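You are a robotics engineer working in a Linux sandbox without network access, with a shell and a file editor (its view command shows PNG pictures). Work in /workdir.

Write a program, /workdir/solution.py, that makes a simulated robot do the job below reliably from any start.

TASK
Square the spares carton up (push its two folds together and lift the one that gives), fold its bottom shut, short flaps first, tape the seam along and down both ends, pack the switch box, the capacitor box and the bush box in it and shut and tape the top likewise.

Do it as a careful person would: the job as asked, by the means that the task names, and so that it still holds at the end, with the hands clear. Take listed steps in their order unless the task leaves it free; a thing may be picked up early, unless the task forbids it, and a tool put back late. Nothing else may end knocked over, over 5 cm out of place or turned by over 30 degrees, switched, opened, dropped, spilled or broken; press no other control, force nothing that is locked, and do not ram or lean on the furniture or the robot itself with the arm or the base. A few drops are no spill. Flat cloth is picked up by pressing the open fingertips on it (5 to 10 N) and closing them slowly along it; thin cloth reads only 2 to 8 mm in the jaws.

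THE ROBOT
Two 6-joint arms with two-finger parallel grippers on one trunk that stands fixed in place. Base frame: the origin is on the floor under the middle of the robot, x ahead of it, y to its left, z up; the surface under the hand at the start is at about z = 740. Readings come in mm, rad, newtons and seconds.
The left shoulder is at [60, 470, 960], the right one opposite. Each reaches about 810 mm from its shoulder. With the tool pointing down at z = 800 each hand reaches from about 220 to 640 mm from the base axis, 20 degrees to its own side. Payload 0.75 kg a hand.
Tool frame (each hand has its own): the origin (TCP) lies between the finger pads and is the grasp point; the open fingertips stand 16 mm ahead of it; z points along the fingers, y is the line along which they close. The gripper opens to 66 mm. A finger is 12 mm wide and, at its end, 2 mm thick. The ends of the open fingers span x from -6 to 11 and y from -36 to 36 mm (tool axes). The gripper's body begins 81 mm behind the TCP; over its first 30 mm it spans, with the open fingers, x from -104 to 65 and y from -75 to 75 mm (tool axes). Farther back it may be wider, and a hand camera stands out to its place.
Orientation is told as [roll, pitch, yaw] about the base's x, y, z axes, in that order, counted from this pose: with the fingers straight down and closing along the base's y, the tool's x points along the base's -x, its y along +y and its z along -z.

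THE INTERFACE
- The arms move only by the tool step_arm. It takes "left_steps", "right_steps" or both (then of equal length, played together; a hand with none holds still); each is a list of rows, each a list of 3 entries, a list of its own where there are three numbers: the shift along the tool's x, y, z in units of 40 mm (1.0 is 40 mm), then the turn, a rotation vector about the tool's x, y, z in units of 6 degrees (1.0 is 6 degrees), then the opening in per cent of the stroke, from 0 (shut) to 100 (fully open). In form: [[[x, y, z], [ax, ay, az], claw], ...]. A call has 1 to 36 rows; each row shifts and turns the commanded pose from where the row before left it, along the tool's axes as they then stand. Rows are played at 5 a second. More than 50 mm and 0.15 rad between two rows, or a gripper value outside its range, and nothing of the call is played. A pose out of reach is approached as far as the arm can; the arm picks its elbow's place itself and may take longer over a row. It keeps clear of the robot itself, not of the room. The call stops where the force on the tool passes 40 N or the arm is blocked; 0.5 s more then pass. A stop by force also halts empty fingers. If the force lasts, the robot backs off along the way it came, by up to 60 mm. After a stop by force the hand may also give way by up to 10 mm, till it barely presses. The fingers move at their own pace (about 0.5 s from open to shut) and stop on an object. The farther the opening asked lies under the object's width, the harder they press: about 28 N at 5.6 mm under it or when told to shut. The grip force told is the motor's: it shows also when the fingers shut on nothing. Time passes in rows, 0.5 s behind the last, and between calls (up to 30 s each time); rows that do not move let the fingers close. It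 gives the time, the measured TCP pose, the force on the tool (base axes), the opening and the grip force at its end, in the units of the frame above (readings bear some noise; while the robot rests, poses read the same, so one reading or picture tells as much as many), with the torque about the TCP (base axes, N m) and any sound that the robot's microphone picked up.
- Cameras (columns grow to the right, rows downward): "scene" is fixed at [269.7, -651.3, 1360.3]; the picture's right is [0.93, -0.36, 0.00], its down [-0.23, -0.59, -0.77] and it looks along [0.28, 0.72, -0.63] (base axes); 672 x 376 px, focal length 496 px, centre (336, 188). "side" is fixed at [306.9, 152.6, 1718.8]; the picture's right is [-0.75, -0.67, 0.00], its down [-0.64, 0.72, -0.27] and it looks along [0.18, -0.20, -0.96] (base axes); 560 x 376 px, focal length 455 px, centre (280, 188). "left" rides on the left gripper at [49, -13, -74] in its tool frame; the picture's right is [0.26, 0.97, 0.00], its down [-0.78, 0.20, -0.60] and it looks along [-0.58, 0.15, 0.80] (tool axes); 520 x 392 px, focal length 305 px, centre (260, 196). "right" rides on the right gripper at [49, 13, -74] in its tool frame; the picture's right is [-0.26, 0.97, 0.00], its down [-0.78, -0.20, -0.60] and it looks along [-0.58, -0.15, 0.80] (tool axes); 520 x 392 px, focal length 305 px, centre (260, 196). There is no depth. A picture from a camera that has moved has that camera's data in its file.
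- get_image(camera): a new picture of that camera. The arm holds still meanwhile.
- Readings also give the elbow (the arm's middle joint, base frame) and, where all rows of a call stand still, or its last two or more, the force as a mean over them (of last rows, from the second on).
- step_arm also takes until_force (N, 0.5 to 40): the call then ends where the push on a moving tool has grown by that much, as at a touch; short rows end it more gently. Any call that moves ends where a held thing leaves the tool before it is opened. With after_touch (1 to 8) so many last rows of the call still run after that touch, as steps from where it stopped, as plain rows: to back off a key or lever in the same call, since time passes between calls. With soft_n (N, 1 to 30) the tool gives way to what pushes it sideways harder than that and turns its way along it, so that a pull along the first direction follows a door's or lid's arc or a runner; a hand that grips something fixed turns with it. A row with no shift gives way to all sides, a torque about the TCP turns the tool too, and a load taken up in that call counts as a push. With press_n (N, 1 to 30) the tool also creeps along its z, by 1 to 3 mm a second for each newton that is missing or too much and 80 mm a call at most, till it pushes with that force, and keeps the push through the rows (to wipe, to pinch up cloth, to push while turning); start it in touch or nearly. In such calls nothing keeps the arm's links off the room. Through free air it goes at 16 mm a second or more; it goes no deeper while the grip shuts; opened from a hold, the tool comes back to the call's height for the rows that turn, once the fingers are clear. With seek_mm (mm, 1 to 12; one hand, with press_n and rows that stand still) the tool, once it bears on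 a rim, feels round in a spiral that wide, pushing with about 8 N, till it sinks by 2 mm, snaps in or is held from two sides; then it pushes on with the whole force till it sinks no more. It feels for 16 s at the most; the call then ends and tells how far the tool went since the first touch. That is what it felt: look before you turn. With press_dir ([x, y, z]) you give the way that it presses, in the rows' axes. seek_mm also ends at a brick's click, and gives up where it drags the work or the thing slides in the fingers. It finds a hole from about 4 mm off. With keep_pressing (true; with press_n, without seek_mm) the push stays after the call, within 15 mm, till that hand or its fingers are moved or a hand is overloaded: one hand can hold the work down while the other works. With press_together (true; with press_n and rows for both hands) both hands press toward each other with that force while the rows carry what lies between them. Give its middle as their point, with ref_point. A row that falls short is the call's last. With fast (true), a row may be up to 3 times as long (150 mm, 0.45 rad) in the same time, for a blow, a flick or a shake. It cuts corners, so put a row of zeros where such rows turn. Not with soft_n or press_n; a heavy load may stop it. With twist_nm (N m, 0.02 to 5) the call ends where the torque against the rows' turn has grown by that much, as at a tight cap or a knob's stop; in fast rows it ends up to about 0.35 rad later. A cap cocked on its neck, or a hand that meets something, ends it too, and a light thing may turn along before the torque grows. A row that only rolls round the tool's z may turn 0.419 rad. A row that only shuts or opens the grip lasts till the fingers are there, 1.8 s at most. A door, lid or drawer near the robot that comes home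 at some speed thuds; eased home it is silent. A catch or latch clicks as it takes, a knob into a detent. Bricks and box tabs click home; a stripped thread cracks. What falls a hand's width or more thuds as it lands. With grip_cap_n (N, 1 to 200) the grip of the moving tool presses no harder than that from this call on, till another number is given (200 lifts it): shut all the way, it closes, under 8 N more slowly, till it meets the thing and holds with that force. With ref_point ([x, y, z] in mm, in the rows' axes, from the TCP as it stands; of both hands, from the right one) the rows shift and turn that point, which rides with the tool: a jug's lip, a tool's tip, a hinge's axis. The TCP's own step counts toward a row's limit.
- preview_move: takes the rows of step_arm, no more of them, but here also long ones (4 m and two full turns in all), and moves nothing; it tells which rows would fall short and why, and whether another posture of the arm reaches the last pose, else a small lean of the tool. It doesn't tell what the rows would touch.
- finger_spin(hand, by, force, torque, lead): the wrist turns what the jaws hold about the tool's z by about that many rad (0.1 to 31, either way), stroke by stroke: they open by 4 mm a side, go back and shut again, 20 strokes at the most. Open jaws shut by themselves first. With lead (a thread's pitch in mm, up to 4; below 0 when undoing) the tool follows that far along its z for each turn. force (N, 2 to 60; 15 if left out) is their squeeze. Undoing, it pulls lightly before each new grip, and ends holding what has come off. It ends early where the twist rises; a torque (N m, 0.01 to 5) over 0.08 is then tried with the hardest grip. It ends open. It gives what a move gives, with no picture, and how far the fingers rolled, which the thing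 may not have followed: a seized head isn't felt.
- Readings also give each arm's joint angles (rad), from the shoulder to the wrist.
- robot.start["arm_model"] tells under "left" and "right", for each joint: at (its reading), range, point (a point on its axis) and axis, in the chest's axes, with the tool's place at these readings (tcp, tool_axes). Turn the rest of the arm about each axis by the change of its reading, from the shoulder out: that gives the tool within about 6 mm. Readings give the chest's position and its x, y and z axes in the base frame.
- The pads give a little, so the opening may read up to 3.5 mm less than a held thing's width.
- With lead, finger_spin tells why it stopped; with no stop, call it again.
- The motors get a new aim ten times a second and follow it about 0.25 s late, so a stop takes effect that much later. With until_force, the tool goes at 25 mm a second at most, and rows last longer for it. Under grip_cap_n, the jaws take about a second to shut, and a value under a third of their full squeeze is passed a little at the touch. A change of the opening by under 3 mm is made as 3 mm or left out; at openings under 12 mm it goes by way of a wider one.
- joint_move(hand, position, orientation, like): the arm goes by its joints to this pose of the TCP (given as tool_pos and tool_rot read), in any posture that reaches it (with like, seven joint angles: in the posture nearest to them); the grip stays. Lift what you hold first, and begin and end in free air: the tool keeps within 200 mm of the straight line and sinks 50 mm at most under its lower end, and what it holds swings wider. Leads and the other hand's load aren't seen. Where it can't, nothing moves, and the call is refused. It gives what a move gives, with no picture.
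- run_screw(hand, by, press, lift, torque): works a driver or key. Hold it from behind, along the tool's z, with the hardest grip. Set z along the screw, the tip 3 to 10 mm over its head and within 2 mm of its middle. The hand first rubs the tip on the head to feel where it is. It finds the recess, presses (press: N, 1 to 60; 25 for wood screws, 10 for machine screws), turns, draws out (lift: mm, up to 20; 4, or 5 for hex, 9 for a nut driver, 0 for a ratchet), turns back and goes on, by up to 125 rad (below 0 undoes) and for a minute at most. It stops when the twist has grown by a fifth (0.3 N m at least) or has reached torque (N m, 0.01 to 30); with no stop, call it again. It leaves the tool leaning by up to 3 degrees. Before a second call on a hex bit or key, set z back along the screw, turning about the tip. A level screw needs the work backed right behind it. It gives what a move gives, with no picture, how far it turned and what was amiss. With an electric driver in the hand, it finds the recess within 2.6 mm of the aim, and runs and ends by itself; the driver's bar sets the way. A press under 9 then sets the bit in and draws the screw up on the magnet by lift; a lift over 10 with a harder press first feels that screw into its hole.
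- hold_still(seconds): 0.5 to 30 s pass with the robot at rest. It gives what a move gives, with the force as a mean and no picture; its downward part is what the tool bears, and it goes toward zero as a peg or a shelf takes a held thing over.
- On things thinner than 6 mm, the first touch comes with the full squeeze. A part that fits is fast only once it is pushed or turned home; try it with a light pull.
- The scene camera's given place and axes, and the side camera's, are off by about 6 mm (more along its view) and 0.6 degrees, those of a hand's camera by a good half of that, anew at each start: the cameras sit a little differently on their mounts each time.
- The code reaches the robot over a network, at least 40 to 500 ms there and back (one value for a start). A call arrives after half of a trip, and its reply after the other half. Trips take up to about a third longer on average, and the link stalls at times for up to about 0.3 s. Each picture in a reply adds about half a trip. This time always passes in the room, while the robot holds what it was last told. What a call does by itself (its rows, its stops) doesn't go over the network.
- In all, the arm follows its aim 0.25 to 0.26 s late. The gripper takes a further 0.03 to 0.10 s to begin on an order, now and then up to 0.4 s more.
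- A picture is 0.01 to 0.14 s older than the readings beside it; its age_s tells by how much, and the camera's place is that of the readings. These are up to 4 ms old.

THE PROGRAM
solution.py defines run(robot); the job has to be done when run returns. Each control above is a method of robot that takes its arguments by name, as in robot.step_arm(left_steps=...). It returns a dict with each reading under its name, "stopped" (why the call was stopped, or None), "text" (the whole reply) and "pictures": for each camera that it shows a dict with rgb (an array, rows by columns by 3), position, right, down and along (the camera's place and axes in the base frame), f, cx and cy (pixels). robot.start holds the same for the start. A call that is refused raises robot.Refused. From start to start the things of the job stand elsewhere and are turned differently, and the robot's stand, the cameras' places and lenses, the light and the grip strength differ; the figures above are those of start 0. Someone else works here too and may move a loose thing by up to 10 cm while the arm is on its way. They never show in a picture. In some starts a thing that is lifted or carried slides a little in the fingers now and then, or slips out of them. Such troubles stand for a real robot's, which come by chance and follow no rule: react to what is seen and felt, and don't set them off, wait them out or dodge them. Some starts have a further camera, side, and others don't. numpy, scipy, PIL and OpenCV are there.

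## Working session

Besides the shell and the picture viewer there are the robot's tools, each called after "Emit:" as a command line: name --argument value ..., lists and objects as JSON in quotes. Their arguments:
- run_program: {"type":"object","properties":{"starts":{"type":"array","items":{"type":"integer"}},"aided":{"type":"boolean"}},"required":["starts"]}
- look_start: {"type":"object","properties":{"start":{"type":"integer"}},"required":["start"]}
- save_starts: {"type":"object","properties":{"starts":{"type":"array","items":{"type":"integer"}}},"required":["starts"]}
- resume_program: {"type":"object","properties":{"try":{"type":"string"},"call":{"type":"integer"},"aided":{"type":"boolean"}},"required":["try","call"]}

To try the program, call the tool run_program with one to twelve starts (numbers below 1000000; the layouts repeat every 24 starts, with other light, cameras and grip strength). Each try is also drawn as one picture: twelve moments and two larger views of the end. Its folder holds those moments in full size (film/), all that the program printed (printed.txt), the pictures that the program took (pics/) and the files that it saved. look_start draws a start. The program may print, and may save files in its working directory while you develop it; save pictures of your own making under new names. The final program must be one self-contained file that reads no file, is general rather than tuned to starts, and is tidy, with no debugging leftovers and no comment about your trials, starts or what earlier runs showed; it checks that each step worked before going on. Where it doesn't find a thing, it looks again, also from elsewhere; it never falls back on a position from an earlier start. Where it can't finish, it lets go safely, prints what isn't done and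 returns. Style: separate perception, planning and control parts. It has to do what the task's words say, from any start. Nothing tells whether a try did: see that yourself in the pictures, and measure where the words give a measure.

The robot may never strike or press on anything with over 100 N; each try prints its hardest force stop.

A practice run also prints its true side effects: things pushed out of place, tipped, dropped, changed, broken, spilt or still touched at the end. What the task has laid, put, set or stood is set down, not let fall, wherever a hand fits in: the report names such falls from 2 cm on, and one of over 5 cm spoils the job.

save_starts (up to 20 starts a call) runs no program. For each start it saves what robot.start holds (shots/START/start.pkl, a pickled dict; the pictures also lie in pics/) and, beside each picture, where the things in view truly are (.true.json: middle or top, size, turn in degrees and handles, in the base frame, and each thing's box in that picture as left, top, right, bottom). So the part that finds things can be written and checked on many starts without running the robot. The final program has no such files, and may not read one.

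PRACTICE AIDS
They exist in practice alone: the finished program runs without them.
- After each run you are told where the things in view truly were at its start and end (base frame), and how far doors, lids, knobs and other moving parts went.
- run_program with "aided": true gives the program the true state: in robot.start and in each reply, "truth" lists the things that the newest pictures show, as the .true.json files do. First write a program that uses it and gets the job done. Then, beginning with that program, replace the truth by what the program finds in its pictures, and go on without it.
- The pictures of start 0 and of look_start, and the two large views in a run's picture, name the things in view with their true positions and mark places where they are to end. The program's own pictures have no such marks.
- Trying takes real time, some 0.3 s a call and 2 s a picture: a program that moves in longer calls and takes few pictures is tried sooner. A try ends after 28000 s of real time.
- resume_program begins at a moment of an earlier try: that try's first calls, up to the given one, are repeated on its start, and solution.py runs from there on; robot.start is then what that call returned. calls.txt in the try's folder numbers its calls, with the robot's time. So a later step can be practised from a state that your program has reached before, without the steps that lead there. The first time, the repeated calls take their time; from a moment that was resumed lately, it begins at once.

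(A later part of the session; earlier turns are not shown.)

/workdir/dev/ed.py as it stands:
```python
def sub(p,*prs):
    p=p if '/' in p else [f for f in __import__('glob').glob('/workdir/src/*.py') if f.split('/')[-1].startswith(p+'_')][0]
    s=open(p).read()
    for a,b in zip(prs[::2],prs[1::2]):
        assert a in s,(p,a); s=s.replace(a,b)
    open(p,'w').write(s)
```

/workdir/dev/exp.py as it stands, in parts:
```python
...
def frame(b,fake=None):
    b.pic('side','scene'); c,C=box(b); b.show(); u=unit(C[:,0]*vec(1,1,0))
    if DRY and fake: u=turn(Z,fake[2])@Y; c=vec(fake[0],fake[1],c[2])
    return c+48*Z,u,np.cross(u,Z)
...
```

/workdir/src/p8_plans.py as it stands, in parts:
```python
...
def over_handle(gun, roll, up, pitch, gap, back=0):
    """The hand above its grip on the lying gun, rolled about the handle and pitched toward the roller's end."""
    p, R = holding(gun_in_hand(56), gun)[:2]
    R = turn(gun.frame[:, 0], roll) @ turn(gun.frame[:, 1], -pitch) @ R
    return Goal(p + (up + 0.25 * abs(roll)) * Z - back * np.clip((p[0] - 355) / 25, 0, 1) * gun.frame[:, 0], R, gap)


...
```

```bash
cd /workdir; cat src/p3_views.py src/p4_flat.py src/p5_carton.py; cat dev/job.py
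```

```text
# ---------------------------------------------------------------------------
# Perception: pictures, and where the cameras and the arms truly are.
# ---------------------------------------------------------------------------

TABLE = 740.0
EDGE_FLOOR = 0.038


class View:
    """One picture. `place` and `axes` (right, down, along) follow the calibration."""

    def __init__(self, camera, picture, hand=None):
        self.camera, self.rgb = camera, np.ascontiguousarray(picture["rgb"], np.uint8)
        self.f, self.centre = picture["f"], vec(picture["cx"], picture["cy"]) - 0.5
        self.place = vec(*picture["position"])
        self.axes = Rotation.from_matrix(np.transpose([picture[k] for k in ("right", "down", "along")])).as_matrix()
        self.arm, self.slacks = hand and hand.arm, {}
        self.joints = hand and hand.read_joints
        p, R = self.arm.pose(self.joints) if hand else (np.zeros(3), np.eye(3))
        self.mounted = R.T @ (self.place - p), R.T @ self.axes

    def correct(self, errors):
        """Errors: shift and turn of the camera on its mount, then the offsets of its arm's joints."""
        p, R = self.arm.pose(self.joints + errors[6:]) if self.arm else (np.zeros(3), np.eye(3))
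        self.place = p + R @ (self.mounted[0] + errors[:3])
        self.axes = R @ from_rotvec(errors[3:6]) @ self.mounted[1]
        return self

    def project(self, points):
        local = (points - self.place) @ self.axes
        return self.centre + self.f * local[..., :2] / np.maximum(local[..., 2:], 1)

    def rays(self, pixels):
        flat = (pixels - self.centre) / self.f
        return flat @ self.axes[:, :2].T + self.axes[:, 2]

    def on_level(self, pixels, z):
        rays = self.rays(pixels)
        return self.place + rays * (z - self.place[2]) / rays[..., 2:]

    def homography(self, origin, across, down):
        """From the pixels of a map, which lies at `origin` with these steps, to the picture's."""
        K = np.array([[self.f, 0, self.centre[0]], [0, self.f, self.centre[1]], [0, 0, 1]])
        return K @ self.axes.T @ np.column_stack([across, down, origin - self.place])

    def mapped(self, image, origin, across, down, size):
        """An image of this view as it lies on a plane, and where the plane is in the picture."""
        H = self.homography(origin, across, down)
        flags = cv2.INTER_LINEAR | cv2.WARP_INVERSE_MAP
        ahead = H[2, 0] * np.arange(size[0]) + H[2, 1] * np.arange(size[1])[:, None] + H[2, 2] > 0
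        seen = cv2.warpPerspective((~self.robot).astype(np.uint8) * 255, H, size, flags=flags) == 255
        return cv2.warpPerspective(image, H, size, flags=flags), seen & ahead

    @cached_property
    def robot(self):
        """Where the picture shows large dark grey parts."""
        smooth = cv2.GaussianBlur(self.rgb, (0, 0), 1).astype(float)
        top, low = smooth.max(axis=2), smooth.min(axis=2)
        dark = ((top - low < 0.27 * top + 4) & (top < 110) | (top < 32)).astype(np.uint8)
        size = 9 if self.arm else 5
        return cv2.dilate(cv2.morphologyEx(dark, cv2.MORPH_OPEN, np.ones((size, size))), np.ones((7, 7))) > 0

    @cached_property
    def edges(self):
        """For each of twelve directions, how surely an edge runs that way through each pixel (0 to 1)."""
        image, (x, y) = np.log(self.rgb.astype(np.float32) + 14), np.meshgrid(*[np.arange(-5.0, 6)] * 2)
        energy = []
        for angle in range(0, 180, 15):
            along, across = x * cos(angle) + y * sin(angle), y * cos(angle) - x * sin(angle)
            kernel = across * np.exp(-along ** 2 / 15 - across ** 2 / 1.8)
            kernel[np.abs(kernel) < 0.03] = 0
            energy.append(cv2.transform(cv2.filter2D(image, -1, kernel / (kernel * across).sum()) ** 2, np.ones((1, 3))))
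        return np.array(energy) / (cv2.dilate(np.max(energy, axis=0), np.ones((5, 5))) + EDGE_FLOOR ** 2)

    def evidence(self, slack):
        """By how much the edges, seen within about `slack` mm, stand out from those around."""
        def blurred(image, width):
            for _ in range(3):
                image = cv2.blur(image, (2 * round(width) + 1,) * 2)
            return image

        if slack not in self.slacks:
            width = max(0.6, slack * self.f / (280 if self.arm else 880))
            self.slacks[slack] = np.float32(np.hypot(width, 0.8)) * np.array([
                cv2.GaussianBlur(image, (0, 0), width) - blurred(image, 2.5 * width + 4) for image in self.edges])
        return self.slacks[slack]

    def crossing(self, points, tangents):
        """For edges through these points: their pixels, which of the twelve directions they take, and their normals."""
        pixels = self.project(points)
        run = self.project(points + tangents) - pixels
        angle = np.arctan2(run[:, 1], run[:, 0])
        return pixels, np.round(angle * 12 / np.pi) % 12, np.column_stack([-np.sin(angle), np.cos(angle)])

    def support(self, points, tangents, slack, shifts=np.zeros((1, 3))):
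        """The evidence for edges through these points along the tangents, for each shift of them."""
        columns, rows = np.moveaxis(self.project(points + shifts[:, None]), 2, 0)
        where = (self.crossing(points, tangents)[1] + 0 * rows, rows, columns)
        return ndimage.map_coordinates(self.evidence(slack), where, order=int(len(shifts) == 1)).sum(axis=1)

    def nearest_edges(self, points, tangents, slack):
        """Across each edge: its normal in pixels a mm, how many mm off the picture has it, and how surely."""
        pixels, direction, normals = self.crossing(points, tangents)
        scale = self.f / np.maximum((points - self.place) @ self.axes[:, 2], 120)[:, None]
        offsets = np.linspace(-2 * slack, 2 * slack, 41)
        columns, rows = np.moveaxis(pixels + offsets[:, None, None] * normals * scale, 2, 0)
        strength = ndimage.map_coordinates(self.edges, (direction + 0 * rows, rows, columns), order=1)
        best = (strength * np.exp(-0.3 * (offsets[:, None] / slack) ** 2)).argmax(axis=0)
        return normals / scale, offsets[best], strength[best, np.arange(len(best))]

    def shows(self, points):
        return ndimage.map_coordinates(~self.robot, self.project(points).T[::-1], order=0)

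    def coloured(self, hues, saturation):
        hue, vivid, bright = np.moveaxis(cv2.cvtColor(cv2.GaussianBlur(self.rgb, (0, 0), 0.6), cv2.COLOR_RGB2HSV), 2, 0)
        return ((2.0 * hue - hues[0]) % 360 <= hues[1] - hues[0]) & (vivid > 255 * saturation) & (bright > 35)


def table_features(view):
    """Features of the picture as laid on the table: places there, turns, descriptors and pixels."""
    origin, across, down = vec(720, 420, TABLE + 5), -Y / 1.2, -X / 1.2
    grey, seen = view.mapped(cv2.cvtColor(view.rgb, cv2.COLOR_RGB2GRAY), origin, across, down, (1010, 580))
    mask = cv2.erode(seen.astype(np.uint8), np.ones((7, 7)))
    points, descriptors = cv2.SIFT_create(contrastThreshold=0.008).detectAndCompute(grey, mask)
    if len(points) < 2:
        return None
    best = np.argsort([-point.response for point in points])[:1500]
    places = np.array([points[i].pt for i in best]) - 0.25
    pixels = cv2.perspectiveTransform(places[None], view.homography(origin, across, down))[0]
    return places, np.array([points[i].angle for i in best]), descriptors[best], pixels


def matched_pixels(a, b):
    """The pixels at which two pictures show the same spots of the table top."""
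    pairs = np.array([(first.queryIdx, first.trainIdx) for first, second in cv2.BFMatcher().knnMatch(a[2], b[2], k=2)
                      if first.distance < 0.78 * second.distance], int).reshape(-1, 2)
    i, j = pairs.T
    near = (np.linalg.norm(a[0][i] - b[0][j], axis=1) < 150) & (np.abs(wrap(a[1][i] - b[1][j])) < 25)
    i, j = i[near], j[near]
    agree = cv2.findHomography(a[0][i], b[0][j], cv2.RANSAC, 5.0)[1] if len(i) >= 12 else None
    if agree is None or agree.sum() < 10:
        return None
    return a[3][i[agree[:, 0] > 0]], b[3][j[agree[:, 0] > 0]]


class Calibration:
    """Joint offsets and camera mounts, from spots of the table top that several pictures show."""

    FIXED_SPREAD = vec(6, 6, 6, 0.01, 0.01, 0.01)
    HAND_SPREAD = vec(4.5, 2.5, 4.5, 0.004, 0.004, 0.004, 0.01, 0.009, 0.005, 0.04, 0.025, 0.03)

    def __init__(self, views):
        self.views = views
        spreads = {view.camera: self.HAND_SPREAD if view.arm else self.FIXED_SPREAD for view in views}
        ends = np.cumsum([len(spread) for spread in spreads.values()])
        self.slices = {name: slice(end - len(spreads[name]), end) for name, end in zip(spreads, ends)}
        self.spread = np.concatenate(list(spreads.values()))
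        self.values = np.zeros(len(self.spread))
        features = [table_features(view) for view in views]
        self.pairs = [(views[i], views[j], *pixels) for i in range(len(views)) for j in range(i)
                      if features[i] and features[j] and (pixels := matched_pixels(features[i], features[j]))]

    def errors(self, camera):
        return (self.values * self.spread)[self.slices[camera]]

    def misses(self, values, level):
        """For each match, in pixels: how far the rays miss each other, and their meeting its expected level."""
        self.values = values
        for view in self.views:
            view.correct(self.errors(view.camera))
        out = []
        for a, b, pixels_a, pixels_b in self.pairs:
            on_a, on_b = a.on_level(pixels_a, TABLE), b.on_level(pixels_b, TABLE)
            height, doubt = level(on_a)
            slope_a, slope_b = ((on - view.place)[:, :2] / (TABLE - view.place[2]) for on, view in ((on_a, a), (on_b, b)))
            parallax = slope_a - slope_b
            miss = (on_a - on_b)[:, :2] + parallax * height[:, None]
            size = np.linalg.norm(parallax, axis=1) + 1e-6
            grain = np.hypot(*(np.linalg.norm(on - view.place, axis=1) / view.f for on, view in ((on_a, a), (on_b, b))))
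            out.append(np.column_stack([(miss[:, 0] * parallax[:, 1] - miss[:, 1] * parallax[:, 0]) / size / grain,
                                        (miss * parallax).sum(axis=1) / size / np.hypot(grain, size * doubt / 0.3)]))
        return np.vstack(out)

    def solve(self, level, scales):
        """`level` gives the expected height over the table at given places, and its doubt."""
        share = np.concatenate([np.full(len(pair[2]), 1 / max(len(pair[2]), 25)) for pair in self.pairs])
        for scale in scales:
            values = self.values
            miss = self.misses(values, level)
            J = np.array([(self.misses(values + 0.01 * step, level) - miss).ravel() / 0.01
                          for step in np.eye(len(values))])
            weight = np.repeat(share / (1 + (miss ** 2).sum(axis=1) / scale ** 2), 2) / (0.4 * scale) ** 2
            self.values = values - np.linalg.solve((J * weight) @ J.T + np.eye(len(values)),
                                                   (J * weight) @ miss.ravel() + values)
        return np.median(np.linalg.norm(self.misses(self.values, level), axis=1))


def any_level(places):
    return np.full(len(places), 5.0), np.full(len(places), 6.0)
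def darkness(view):
    """How much darker than their brown surroundings the pixels are: print and slots."""
    smooth = cv2.GaussianBlur(view.rgb, (0, 0), 0.7)
    ground = cv2.morphologyEx(smooth, cv2.MORPH_CLOSE, np.ones((15, 15))).astype(np.float32) + 1
    brown = (ground[..., 2] < 0.8 * ground[..., 0]) & (ground[..., 1] > 0.6 * ground[..., 0])
    return np.clip(3 * (1 - smooth[..., 0] / ground[..., 0]), 0, 1.5) * brown


class FlatCarton:
    """The flat carton: its middle and its yaw, which is 0 when the folds lie left and right."""

    HALF_LENGTH, HALF_WIDTH, FACE = 185.0, 123.0, TABLE + 10.5
    MARKS = [((48, 123), (32.5, 37.5), 1.0), ((-123, -48), (32.5, 37.5), 1.0),
             ((-5.5, 27.5), (-148, -2), 0.65), ((-25.5, -17), (-138, -11), 0.3)]

    def __init__(self, x, y, yaw, likeness=1.0):
        self.middle, self.yaw, self.likeness = vec(x, y, TABLE), yaw, likeness

    def level(self, places):
        """Expected height over the table at these places, and its doubt."""
        local = np.abs((places - self.middle) @ turn(Z, self.yaw))[:, :2]
        outside = (local - (self.HALF_WIDTH, self.HALF_LENGTH)).max(axis=1)
        return np.where(outside < 5, 9.0, 0.0), np.select([outside < -12, outside < 20], [3, 10], 0.2)

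    @classmethod
    def find(cls, views):
        x, y = grid(120, 180)
        marks = sum(shade * (x > x0) * (x < x1) * (y > y0) * (y < y1) for (x0, x1), (y0, y1), shade in cls.MARKS)
        place, yaw, _ = best_match(views, darkness, marks, vec(450, -25, cls.FACE), 180, np.arange(-60, 61, 3.0), 3)
        place, yaw, alike = best_match(views, darkness, marks, place, 8, yaw + np.arange(-3, 3.1, 0.3), 1)
        return cls(*place[:2], yaw, alike)
Panel = namedtuple("Panel", "name corner across out")


class Carton:
    """The opened carton, lying with its working end toward the robot or standing with that end up.

    u runs along the seam, to the left at yaw 0, and v across it, away from the robot. `shear` is the angle between
    long and short walls. `flaps` are the working end's (left, right, far, near), 0 straight and 90 shut.
    `closed` tells that the other end is shut.
    """

    HALF_LONG, HALF_SHORT, HALF_HEIGHT = 111.5, 76.5, 48.0
    SHORT_FLAP, LONG_FLAP, SHORT_DROP = 75.0, 75.0, 4.0

    def __init__(self, x, y, yaw, lying, closed, shear=90.0, flaps=(0, 0, 0, 0), likeness=1.0):
        self.x, self.y, self.yaw, self.lying, self.closed = x, y, yaw, lying, closed
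        self.shear, self.flaps, self.likeness = shear, tuple(flaps), likeness
        self.place = vec(x, y, TABLE)
        self.u, self.v = vec(-sin(yaw), cos(yaw), 0), vec(cos(yaw), sin(yaw), 0)
        self.end, upright = (-self.v, Z) if lying else (Z, self.v)
        self.across = upright * sin(shear) - self.u * cos(shear)
        if lying:
            self.centre = self.place + 2 * Z + self.HALF_SHORT * self.across
        else:
            self.centre = self.place + self.standing_height(closed) * Z
        self.top = self.centre + self.HALF_HEIGHT * self.end

    @classmethod
    def standing_height(cls, closed):
        return cls.HALF_HEIGHT + (2 if closed else cls.LONG_FLAP + 0.5)

    def but(self, **changes):
        names = ("x", "y", "yaw", "lying", "closed", "shear", "flaps", "likeness")
        return Carton(**{name: getattr(self, name) for name in names} | changes)

    @cached_property
    def panels(self):
        """Walls and flaps, each with a corner and its two sides from there."""
        long, short = self.HALF_LONG * self.u, self.HALF_SHORT * self.across
        panels = []
        for i, (offset, half) in enumerate(((long, short), (-long, short), (short, long), (-short, long))):
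            middle, inward = self.centre + offset, unit(np.cross(half, self.end))
            inward *= -np.sign(inward @ offset)
            drop, length = (self.SHORT_DROP, self.SHORT_FLAP) if i < 2 else (0, self.LONG_FLAP)
            rise, inset = (self.HALF_HEIGHT - drop) * self.end, half - 4 * unit(half)
            panels.append(Panel(("wall", i), middle - half - rise, 2 * half, 2 * rise))
            for name, sense, angle in (("flap", 1, self.flaps[i]), ("foot", -1, 90 * self.closed)):
                panels.append(Panel((name, i), middle - inset + sense * rise, 2 * inset,
                                    length * (sense * cos(angle) * self.end + sin(angle) * inward)))
        return panels

    def blocks(self):
        return [Block(corner + (across + out) / 2, axes(np.cross(across, out), x=across),
                      vec(np.linalg.norm(across) / 2, np.linalg.norm(out) / 2, 1.5))
                for _, corner, across, out in self.panels]

    def offset(self, x, y, yaw):
        """How far its corners are at most from where they would be in that pose."""
        return np.hypot(self.x - x, self.y - y) + 135 * abs(np.radians(self.yaw - yaw))

    def holds(self, box):
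        return (np.abs([self.u, self.v] @ (box.top - self.place)) < (110, 75)).all() and box.top[2] < self.top[2]

    @property
    def sealed(self):
        return bool(min(self.flaps) == 90)

    @cached_property
    def wires(self):
        """Points on the edges, their directions there, and the faces that may hide them."""
        segments = []
        for (part, i), corner, across, out in self.panels:
            sides = [(corner, out), (corner + across, out)]
            if part == "wall":
                segments += [(corner, across), (corner + out, across)] + sides * (i < 2)
            elif part == "flap" and self.sealed:
                segments += sides * (i >= 2)
            elif part == "flap" or not self.closed:
                segments += [(corner + out, across)] + sides
        return *outline(np.array(segments), 12), np.array([panel[1:] for panel in self.panels])

    def edges(self, eye):
        points, tangents, faces = self.wires
        return points, tangents, unhidden(points, eye, faces)

    def free_flaps(self):
        """Those that can be seen and can move."""
        return () if self.lying or self.sealed else (2, 3) if max(self.flaps[2:]) > 30 else (2, 3, 0, 1)

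    def fitted(self, views, slacks, flaps=()):
        def made(values):
            return self.but(x=values[0], y=values[1], yaw=values[2], shear=values[3], flaps=values[4:])

        doubts = [10, 10, 5, 0 if self.closed or self.sealed else 4] + [6 * (i in flaps) for i in range(4)]
        return fitted(made, vec(self.x, self.y, self.yaw, self.shear, *self.flaps), doubts, views, slacks)

    def with_best_flap(self, i, views):
        """A flap that the pictures don't show is left as it was expected."""
        options = [self.but(flaps=self.flaps[:i] + (angle,) + self.flaps[i + 1:]) for angle in range(-75, 90, 6)]
        best = max(options, key=lambda option: merit(option, views))
        return best if merit(best, views) > merit(self, views) + 4 else self

    @staticmethod
    def find(views, guesses, flaps=True):
        """The carton that the pictures show, about as in one of the guesses but maybe shifted and turned."""
        rough = list(guesses)
        for guess in guesses:
            turned = [guess.but(yaw=guess.yaw + yaw) for yaw in range(-30, 31, 6)]
            rough += [carton.but(x=carton.x + x, y=carton.y + y) for carton, (x, y, _) in placings(turned, views, 125, 7, 2)]
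        carton = max((carton.fitted(views, (7, 5, 3.5, 2.5)) for carton in rough), key=lambda found: merit(found, views))
        free = carton.free_flaps() if flaps else ()
        for i in free:
            carton = carton.with_best_flap(i, views)
        carton = carton.fitted(views, (4, 3, 2, 2), free)
        return carton.but(likeness=likeness(carton, views))

    def bare_spots(self, views):
        """How many spots along the seam and down both ends are seen to lack tape, which is redder than the card."""
        spots = [(self.top + along * self.u + 2 * Z, Z) for along in range(-100, 101, 20)]
        spots += [(self.top + side * 113 * self.u - depth * Z, side * self.u) for side in (1, -1) for depth in (10, 30)]
        bare = 0
        for spot, normal in spots:
            points, contrasts = spot + np.outer((-14, -8, 8, 14, -44, -36, 36, 44), self.v), []
            for view in views:
                if unit(view.place - spot) @ normal > 0.3 and view.shows(points).all():
                    columns, rows = np.round(view.project(points)).astype(int).T
                    red, _, blue = cv2.blur(view.rgb, (3, 3))[rows, columns].T + 8.0
                    contrasts.append(np.median(np.log(red / blue)[:4]) - np.median(np.log(red / blue)[4:]))
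            bare += bool(contrasts) and max(contrasts) < 0.11
        return bare
"""the real job with logging, dumps and resuming; the truth (if given) is only logged"""
from aid import *
import dbg,resource
class DEyes(Eyes):
    def view(s,camera):
        if DRY: return s.control.picture(camera)
        v=Eyes.view(s,camera); s.F=getattr(s,'F',set())|s.control.fresh; return v
    def views(s,hands=('left','right')):
        s.F=set(); V=Eyes.views(s,hands); s.control.fresh=s.F
        fs=[f.function for f in __import__('inspect').stack()[1:6] if f.function not in('look_at','look_down','views','<genexpr>','<dictcomp>')]
        if s.calibration: dump(s.control,fs[0]+('_'+fs[1] if fs[0]=='confirm_carton' else ''),V)
        return V
class NB:
    def __init__(s,b): s.truth,s.fresh=b.truth,b.fresh
    def pic(s,*a): pass
class DScene(Scene):
    def survey(s):
        b=s.control
        if DRY:
            for j in s.eyes.SURVEY: b.swing({n:Goal(*h.arm.pose(vec(*j)),66) for n,h in b.hands.items()},rest=3)
            s.eyes.look_down({"left": vec(450, 270, TABLE), "right": vec(450, -350, TABLE)}); s.eyes.look_at(vec(430,-40,740))
            s.flat=true_flat(b); s.gun=lying_gun(b); s.gun_place=s.gun.drawn_back(); s.snag=-20; s.boxes={k:true_box(b,k) for k in BOXES}; s.tray=Box.tray_under(s.boxes.values()); print('PLACES',flat_place(s),opening_place(s)); return
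        sv=s.eyes.survey
        def survey():
            m,sd=sv(); f=FlatCarton.find(m); b.keep['cal']={n:s.eyes.calibration.errors(n) for n in s.eyes.calibration.slices}
            if 'spares carton' in b.truth:
                t=true_flat(b); a=f.yaw-t.yaw; A=turn(Z,a); b.keep['gauge']=(A,f.middle-A@t.middle,a); print('CAL gauge',f.middle-t.middle,round(a,1))
                b.note(dict(truth=list(b.truth.values())))
            dump(b,'survey',m+sd); s.eyes.calibration=Cal(b.keep['cal']); return m,sd
        s.eyes.survey=survey; Scene.survey(s); del s.eyes.survey
        print('FLAT',I(s.flat.middle[:2]),round(s.flat.yaw,1),round(s.flat.likeness,2)); s.tell_gun(); [s.tell_box(k) for k in BOXES]; b.save(); print('PLACES',flat_place(s),opening_place(s))
    def tell_gun(s):
        g=s.gun; t='red tape gun' in s.control.truth and lying_gun(s.control)
        print('GUN',I(g.origin[:2]),round(bearing(g.frame[:,0]),1),round(g.likeness,2),'snag',s.snag and round(s.snag),*(['err',I((g.origin-t.origin)[:2])] if t else []))
    def tell_box(s,k,x=None):
        x=x or s.boxes[k]; t=k.name in s.control.truth and true_box(s.control,k)
        print('BOX',k.name,I(x.top),round(x.yaw),round(x.likeness,2),*(['err',I(x.top-t.top),round(wrap(x.yaw-t.yaw,180))] if t else []))
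    def look(s):
        if DRY:
            if s.outcomes: s.carton,s.flat,s.outcomes=s.outcomes[0],None,[]; s.taped=s.carton.sealed
            elif s.flat: s.flat=FlatCarton(*flat_place(s)[:2],0)
            s.eyes.look_at(s.carton.centre if s.carton else s.flat.middle,0,s.carton.u if s.taped else 0*Z); return
        Scene.look(s)
        if s.flat: print('SEE flat',I(s.flat.middle[:2]),round(s.flat.yaw,1),round(s.flat.likeness,2))
        else:
            c=s.carton; e=''
            try: t=true_carton(NB(s.control),c); e=f'err {I([c.x-t.x,c.y-t.y,c.yaw-t.yaw,c.shear-t.shear])} {I(np.subtract(c.flaps,t.flaps))}'
            except Exception: pass
            print('SEE',said(c),'closed'*bool(c.closed),'TAPED'*bool(s.taped),f'L{c.likeness:.2f}',e)
        s.control.save()
    def find_gun(s,V):
        if DRY: s.snag=-20; return
        Scene.find_gun(s,V); s.tell_gun()
    def confirm_flat(s): DRY or Scene.confirm_flat(s)
    def confirm_carton(s): DRY or Scene.confirm_carton(s)
    def confirm_gun(s):
        try: DRY or Scene.confirm_gun(s)
        finally: s.tell_gun()
    def confirm_box(s,k):
        try: DRY or Scene.confirm_box(s,k)
        finally: s.tell_box(k)
    def confirm_packed(s,k):
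        if DRY: s.packed.append(s.boxes.pop(k)); return
        Scene.confirm_packed(s,k); s.tell_box(k,s.packed[-1])
    def measure_grip(s):
        if DRY: return
        Scene.measure_grip(s); g=gun_in_hand(42); print('GRIP',I(g.frame.T@(s.held.origin-g.origin)),I(np.degrees(rotvec(g.frame.T@s.held.frame))),round(s.held.likeness,2))
class DWorker(Worker):
    def span(s):
        d=(372 if np.linalg.norm(s.control.right.push)<21.5 else 350) if DRY else Worker.span(s); print('span',round(d)); return d
def setup(robot,run=None,n=0):
    b=Control(robot,run,n)
    if not run: b.keep['fixed']={k:dict(position=v['position']) for k,v in robot.start['pictures'].items() if k not in os.environ.get('NOCAM','')}
    e=DEyes(b,b.keep['fixed']); S=DScene(b,e); b.job=S; b.obstacles=S.obstacles; W=DWorker(b,S)
    if run:
        e.calibration=Cal(b.keep['cal']); S.__dict__.update(b.keep.get('job',{})); S.boxes={k:Box(k,x.top,x.yaw) for k in BOXES for kk,x in S.boxes.items() if kk.name==k.name}; S.hold(S.held)
    return b,S,W
class Enough(Exception): pass
def go(robot,run=None,n=0,until=None,first=None):
    b,S,W=setup(robot,run,n); ns=dbg.next_step
    def step(scene,worker):
        x=ns(scene,worker)
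        if x:
            print('STEP',x[0],'from call',b.n,f"t{b.r['t']:.0f}")
            if until and until(x[0],S): raise Enough
        return x
    dbg.next_step=step
    try:
        if not run: S.survey()
        if first: first(b,S,W)
        work_through(S,W); print('DONE',f"t{b.r['t']:.0f}")
    except Enough: pass
    except Exception as e:
        print('FAILED',''.join(traceback.format_exception(e)[-6:]))
    print('CPU',round(time.process_time()),'MB',resource.getrusage(0).ru_maxrss//1024)
```

```bash
cd /workdir/dev; cat > /tmp/e1.py <<'EOF'
from ed import sub
sub('p8','''def over_handle(gun, roll, up, pitch, gap, back=0):''','''def over_handle(gun, roll, up, pitch, gap):''',
 '''(up + 0.25 * abs(roll)) * Z - back * np.clip((p[0] - 355) / 25, 0, 1) * gun.frame[:, 0], R, gap)''','''(up + 0.25 * abs(roll)) * Z, R, gap)''',
 '''        goals = [over_handle(gun, roll, up, pitch, 0, back) for up, pitch, back in ((0, 0, 0), (45, 14, 25), (95, 26, 30))]''',
 '''        goals = [over_handle(gun, roll, up, pitch, 0) for up, pitch in ((0, 0), (45, 14), (95, 26))]''')
EOF
python3 /tmp/e1.py; grep -n "back" ../src/p9_job.py; ls ../shots | head -50; grep -h "^GUN" ../runs/078_start*/log.txt | head -60
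```

```text
87:        """Folds the walls as far past square as they go, from where they spring back to square."""
117:        def lying(gap, back=0, up=0):
118:            return by_short_flaps(carton.centre + up * Z, carton.yaw, 0, gap, back)
148:        def lying(force, off=0, up=0, back=0):
149:            return by_end_walls(end + up * Z - back * X, 0, 90, force, off)
0
1
10
11
12
13
14
15
16
17
18
19
2
20
21
22
23
3
4
5
6
7
8
9
GUN [604 -420] 0.6 0.31 snag 5 err [5 3]
GUN [604 -420] 0.6 0.31 snag 5 err [5 3]
GUN [603 -421] -0.2 0.27 snag 5 err [4 2]
GUN [564 -401] 1.0 0.28 snag -25 err [4 1]
GUN [563 -401] 1.0 0.32 snag -25 err [3 1]
GUN [601 -417] 0.4 0.31 snag -25 err [4 3]
GUN [601 -416] 0.6 0.34 snag -25 err [4 3]
GUN [584 -401] -3.1 0.34 snag -24 err [1 1]
GUN [584 -401] -3.1 0.34 snag -24 err [1 1]
GUN [583 -402] -3.5 0.34 snag -24 err [0 0]
GUN [553 -411] 0.1 0.32 snag -24 err [1 1]
GUN [553 -411] 0.2 0.36 snag -24 err [1 1]
GUN [543 -407] 0.1 0.32 snag -24 err [2 1]
GUN [532 -401] 8.3 0.35 snag -24 err [2 2]
GUN [607 -434] -0.5 0.31 snag 13 err [-2 -1]
GUN [607 -434] -0.5 0.31 snag 13 err [-2 -1]
GUN [608 -434] -1.0 0.34 snag 13 err [-1 -1]
GUN [566 -417] -2.0 0.28 snag 0 err [-1 -2]
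GUN [567 -417] -2.3 0.28 snag 0 err [0 -2]
GUN [535 -396] 0.0 0.25 snag -30 err [-2 -2]
GUN [535 -395] 0.1 0.21 snag -30 err [-2 -1]
GUN [600 -423] 1.6 0.2 snag -30 err [0 2]
GUN [595 -372] 5.7 0.31 snag -7 err [-3 -1]
GUN [595 -372] 5.7 0.31 snag -7 err [-3 -1]
GUN [595 -372] 5.8 0.29 snag -7 err [-3 0]
GUN [562 -353] 8.8 0.35 snag -39 err [-2 0]
GUN [567 -330] 20.3 0.28 snag -39 err [4 23]
GUN [561 -353] 8.9 0.31 snag -39 err [-2 0]
GUN [560 -353] 8.6 0.28 snag -39 err [-3 0]
GUN [582 -379] 2.0 0.28 snag -39 err [-4 -2]
GUN [580 -387] 2.9 0.26 snag -14 err [-3 -1]
GUN [580 -387] 2.9 0.26 snag -14 err [-3 -1]
GUN [581 -386] 2.9 0.27 snag -14 err [-2 -1]
GUN [569 -382] 3.6 0.27 snag -14 err [-1 -2]
GUN [589 -400] -10.7 0.3 snag -13 err [2 1]
GUN [589 -400] -10.7 0.3 snag -13 err [2 1]
GUN [589 -400] -10.9 0.29 snag -13 err [2 1]
GUN [578 -395] -10.3 0.31 snag -13 err [1 0]
GUN [587 -387] -11.5 0.25 snag -10 err [-4 -1]
GUN [587 -387] -11.5 0.25 snag -10 err [-4 -1]
GUN [587 -386] -11.2 0.2 snag -10 err [-3 1]
GUN [574 -377] -10.9 0.17 snag -10 err [-3 1]
GUN [578 -377] -11.0 0.22 snag -10 err [-2 2]
GUN [563 -434] 0.1 0.26 snag -35 err [4 1]
GUN [563 -434] 0.1 0.26 snag -35 err [4 1]
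GUN [562 -433] 0.3 0.27 snag -35 err [3 2]
GUN [550 -428] 1.1 0.25 snag -35 err [3 2]
  File "/tmp/e1.py", line 1, in <module>
    from ed import sub
ModuleNotFoundError: No module named 'ed'
```

```bash
cd /workdir; cat dev/dbg.py | head -80; cat tools/c.sh tools/d.sh
```

```text
"""development wrapper: loads src/p*.py, logs, keeps the truth and the state for resuming"""
import glob,os,pickle,builtins,time,sys,re,traceback
for _f in sorted(glob.glob('/workdir/src/p*.py')): exec(compile(open(_f).read(),_f,'exec'),globals())
Kind.__new__.__defaults__=(0.4,)
np.set_printoptions(precision=1,suppress=True,linewidth=220)
DRY=os.getcwd().startswith('/tmp/dry')
def print(*a):
    with open('log.txt','a') as f: builtins.print(*a,file=f)
cv2.setNumThreads(1)
def I(v): return '['+' '.join(str(int(round(x))) for x in v)+']'
def load(run,n):
    while not os.path.exists(f:=f'/workdir/runs/{run}/st/{n}.pkl'): n-=1
    d=pickle.load(open(f,'rb'))
    while 'left_tool_pos' not in d['r']:
        n-=1
        if os.path.exists(f:=f'/workdir/runs/{run}/st/{n}.pkl'): d['r']={**pickle.load(open(f,'rb'))['r'],**d['r']}
    return d
_Control=Control
class Control(_Control):
    def __init__(s,robot,run=None,n=0):
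        s.heard=''; s.truth={}; s.n=n; s.fresh=set(); s.quiet=False; s.keep={}
        if run:
            d=load(run,n); s.truth=d['truth']; s.robot=robot; s.cameras=['scene','side','left','right']; s.keep=d.get('keep',{})
            s.hands={h:Hand(h,sg,d['r']) for h,sg in SIDES}; s.left,s.right=s.hands['left'],s.hands['right']; s.r=d['r']
            for h,hand in s.hands.items():
                if 'hands' in d: hand.__dict__.update(d['hands'][h]); hand.arm.offsets=d['hands'][h].get('offsets',np.zeros(6)); hand.load=hand.load or Load()
                else: hand.aim=d['cmd'][h]; hand.gap=d['claw'][h]*0.66
            s.note(d['r'])
        else:
            super().__init__(robot); s.note(robot.start)
        s.obstacles=s.blocks
    def blocks(s):
        B=[block_between((245,-900,700),(1000,900,740)),block_between((-400,-900,700),(160,900,835)),block_between((615,-250,700),(900,160,1005)),block_between((320,190,700),(610,370,780))]
        K=s.keep
        if 'home' in K and not K.get('held'): o,G=K['home']; B.append(Block(o+G@vec(-141,50.5,0),G,vec(154,63,29)))
        x=K.get('fake') or box(s)
        if x and not K.get('flat'):
            import clear; fl={n:t['now'] for n,t in s.truth.items() if 'flap' in n}; fl.update(K.get('flaps',{}))
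            for n,o,A,lo,hi in clear.panels(*x,fl): B.append(Block(o+A@(vec(*lo)+hi)/2,A,(vec(*hi)-lo)/2))
        return B
    def note(s,r):
        if 'left_tool_pos' in r: s.r={k:v for k,v in r.items() if k!='pictures'}
        if r.get('truth') is not None:
            s.fresh=set()
            for t in r['truth']:
                k=t['name'].replace('spares carton ',''); t=dict(t); s.truth[k]=t; s.fresh.add(k)
                if 'gauge' in s.keep:
                    A,d,a=s.keep['gauge']
                    for f in ('centre','pivot','top'):
                        if f in t: t[f]=A@t[f]+d
                    if 'handles' in t: t['handles']=[A@x+d for x in t['handles']]
                    if 'yaw' in t: t['yaw']+=a
        s.save()
    def save(s):
        os.makedirs('st',exist_ok=True)
        if hasattr(s,'job'): s.keep['job']={k:getattr(s.job,k) for k in ('flat','carton','gun','held','boxes','outcomes','packed','taped','tray','snag') if hasattr(s.job,k)}
        pickle.dump(dict(truth=s.truth,r=s.r,keep=s.keep,hands={h:{k:v for k,v in x.__dict__.items() if k!='arm'}|{'offsets':x.arm.offsets} for h,x in s.hands.items()}),open(f'st/{s.n}.pkl','wb'))
    def call(s,control,**k):
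        r=super().call(control,**k); s.n+=1; s.note(r); s.heard+='rip'*DRY
        if m:=re.search(r'[^\n]*(out of reach|fell short|falls short)[^\n]*',r.get('text','')): print('   SHORT',m.group(0))
        if r.get('stopped'): print('   STOPPED',r['stopped'])
        if m:=re.search(r'[^\n]*(sound|heard)[^\n]*',r.get('text','')): print('   SOUND',m.group(0))
        return r
    def move(s,paths,*a,**k):
        s.wanted={h:g[-1] for h,g in as_paths(paths).items()}; return super().move(paths,*a,**k)
    def swing(s,paths,*a,**k):
        s.wanted={h:g[0] for h,g in as_paths(paths).items()}; s.swinging=True
        try: super().swing(paths,*a,**k)
        finally: s.swinging=False
    def play(s,plan,rest,**k):
        for h,st in plan.items():
            arm=s.hands[h].arm; p,R=arm.pose(st[-1][0]); w=s.wanted[h]; room=min(arm.room(x[0]) for x in (st[-1:] if getattr(s,'swinging',0) else st))
            if np.linalg.norm(p-w.p)>2 or angle_between(R,w.R)>2.5 or room<0.09: print('   UNREACH',s.n+1,h,I(w.p),I(p-w.p),round(angle_between(R,w.R),1),'room',round(room,2),st[-1][0])
        try: super().play(plan,rest,**k)
        finally: s.save(); s.show(plan)
    def show(s,hs=()):
        t=f"#{s.n} {s.r['t']:.0f}s"
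        for h in hs:
            x=s.hands[h]; t+=f" |{h[0]} {I(x.p)} e{I(x.p-s.wanted[h].p)} F{I(x.force)}"+(f" o{x.opening:.0f}" if x.gap<1.5<x.opening else '')
        T=s.truth; f=lambda e:' '.join(f"{T[k]['now']:.0f}" if (k:=f'{w} {e} flap') in s.fresh else '-' for w in ('front','back','left','right'))
#!/bin/bash
# compact log: tools/c.sh RUN START [first STEP regex]
grep 'SEE\|STEP\|STOP\|SOUND\|UNREACH\|SHORT\|cut short\|GRIP\|BOX\|GUN\|FAILED\|DONE\|Trouble\|Error\|NOTE\|CPU' /workdir/runs/$1_start$2/log.txt | sed 's/ from call / #/; s/   SOUND //' | awk -v p="${3:-.}" '$0~p{f=1} f' | cut -c1-${W:-150} | uniq -c | sed 's/^ *1 //'
#!/bin/bash
timeout 400 python3 /workdir/tools/dry.py $1 $2 2>&1 | sed 's/#[0-9]* //g' | grep . | grep -v "${X:-table:[89]$}" | tail -${N:-14} | cut -c1-200
```

```bash
cd /workdir; PYTHONPATH=dev python3 /tmp/e1.py; grep -n "def over_handle" -A14 src/p8_plans.py; awk '/^#42[5-9]|^#43[0-9]|^#44[0-5]|STOPPED|UNREACH/' runs/078_start2/log.txt | cut -c1-170 | tail -40
```

```text
169:def over_handle(gun, roll, up, pitch, gap):
170-    """The hand above its grip on the lying gun, rolled about the handle and pitched toward the roller's end."""
171-    p, R = holding(gun_in_hand(56), gun)[:2]
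172-    R = turn(gun.frame[:, 0], roll) @ turn(gun.frame[:, 1], -pitch) @ R
173-    return Goal(p + (up + 0.25 * abs(roll)) * Z, R, gap)
174-
175-
176-def handle_roll(hand, gun):
177-    """The least roll about the handle that leaves the wrist room while the gun is taken or laid down."""
178-    def merit(roll):
179-        goals = [over_handle(gun, roll, up, pitch, 0) for up, pitch in ((0, 0), (45, 14), (95, 26))]
180-        return min(hand.posture(goals)[0], 0.12) - 0.002 * abs(roll)
181-
182-    return max((0, -5, 5, -10, 10), key=merit)
183-
   STOPPED stopped in row 4 (right hand): the held thing left the tool; the commanded pose is now the measured one
   STOPPED stopped in row 5 (right hand): the held thing left the tool; the commanded pose is now the measured one
#428 892s |r [345 -390 820] e[2 5 12] F[0 1 1] || [389 -109 790] y55 w[0 0 100] a90 B[90 90 - 90] T[50 51 87 87]
#429 895s |r [344 -398 806] e[1 -3 -1] F[1 0 2] || [389 -109 790] y55 w[0 0 100] a90 B[90 90 - 90] T[50 51 87 87]
#430 899s |r [344 -393 811] e[2 2 4] F[2 -1 1] || [389 -109 790] y55 w[0 0 100] a90 B[90 90 - 90] T[50 51 87 87]
#431 906s |r [343 -397 810] e[1 -2 3] F[2 -1 1] || [389 -109 790] y55 w[0 0 100] a90 B[90 90 - 90] T[50 51 87 87]
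#432 907s |l [229 107 984] e[0 -1 -6] F[0 1 -1] |r [343 -397 810] e[0 0 0] F[0 0 0] || [389 -109 790] y55 w[0 0 100] a90 B[90 90 - 90] T[50 51 87 87]
#433 908s |l [228 108 995] e[2 -5 -72] F[0 -1 -2] |r [342 -398 812] e[10 0 -159] F[2 0 -3] || [389 -109 790] y55 w[0 0 100] a90 B[90 90 - 90] T[50 51 87 87]
#434 909s |l [227 108 996] e[0 0 1] F[1 -1 -1] |r [343 -397 812] e[0 0 1] F[1 0 -1] || [389 -109 790] y55 w[0 0 100] a90 B[90 90 - 90] T[50 51 87 87]
#435 910s |l [227 110 1008] e[2 -4 -72] F[1 0 -1] |r [342 -399 812] e[10 -1 -159] F[2 0 -4] || [389 -109 790] y55 w[0 0 100] a90 B[90 90 - 90] T[50 51 87 87]
#436 912s |l [227 109 1010] e[0 -1 2] F[1 -2 0] |r [342 -398 812] e[0 0 1] F[3 0 -4] || [389 -109 790] y55 w[0 0 100] a90 B[90 90 - 90] T[50 51 87 87]
#437 912s |l [226 111 1022] e[2 -4 -71] F[0 -1 -2] |r [342 -398 812] e[10 0 -158] F[3 0 -3] || [389 -109 790] y55 w[0 0 100] a90 B[90 90 - 90] T[50 51 87 87]
#438 919s |l [227 108 1000] e[-1 -1 4] F[0 0 1] |r [223 -194 1010] e[-1 -1 -5] F[-1 -3 -2] || [389 -109 790] y55 w[0 0 100] a90 B[90 90 - 90] T[50 51 87 87]
#443 928s |r [343 -391 813] e[1 5 6] F[0 0 1] || [389 -109 790] y55 w[0 0 100] a90 B[90 90 - 90] T[50 51 87 87]
#444 931s |r [344 -396 811] e[2 -1 3] F[1 0 2] || [389 -109 790] y55 w[0 0 100] a90 B[90 90 - 90] T[50 51 87 87]
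#445 935s |r [345 -396 810] e[2 -1 2] F[0 0 1] || [389 -109 790] y55 w[0 0 100] a90 B[90 90 - 90] T[50 51 87 87]
```

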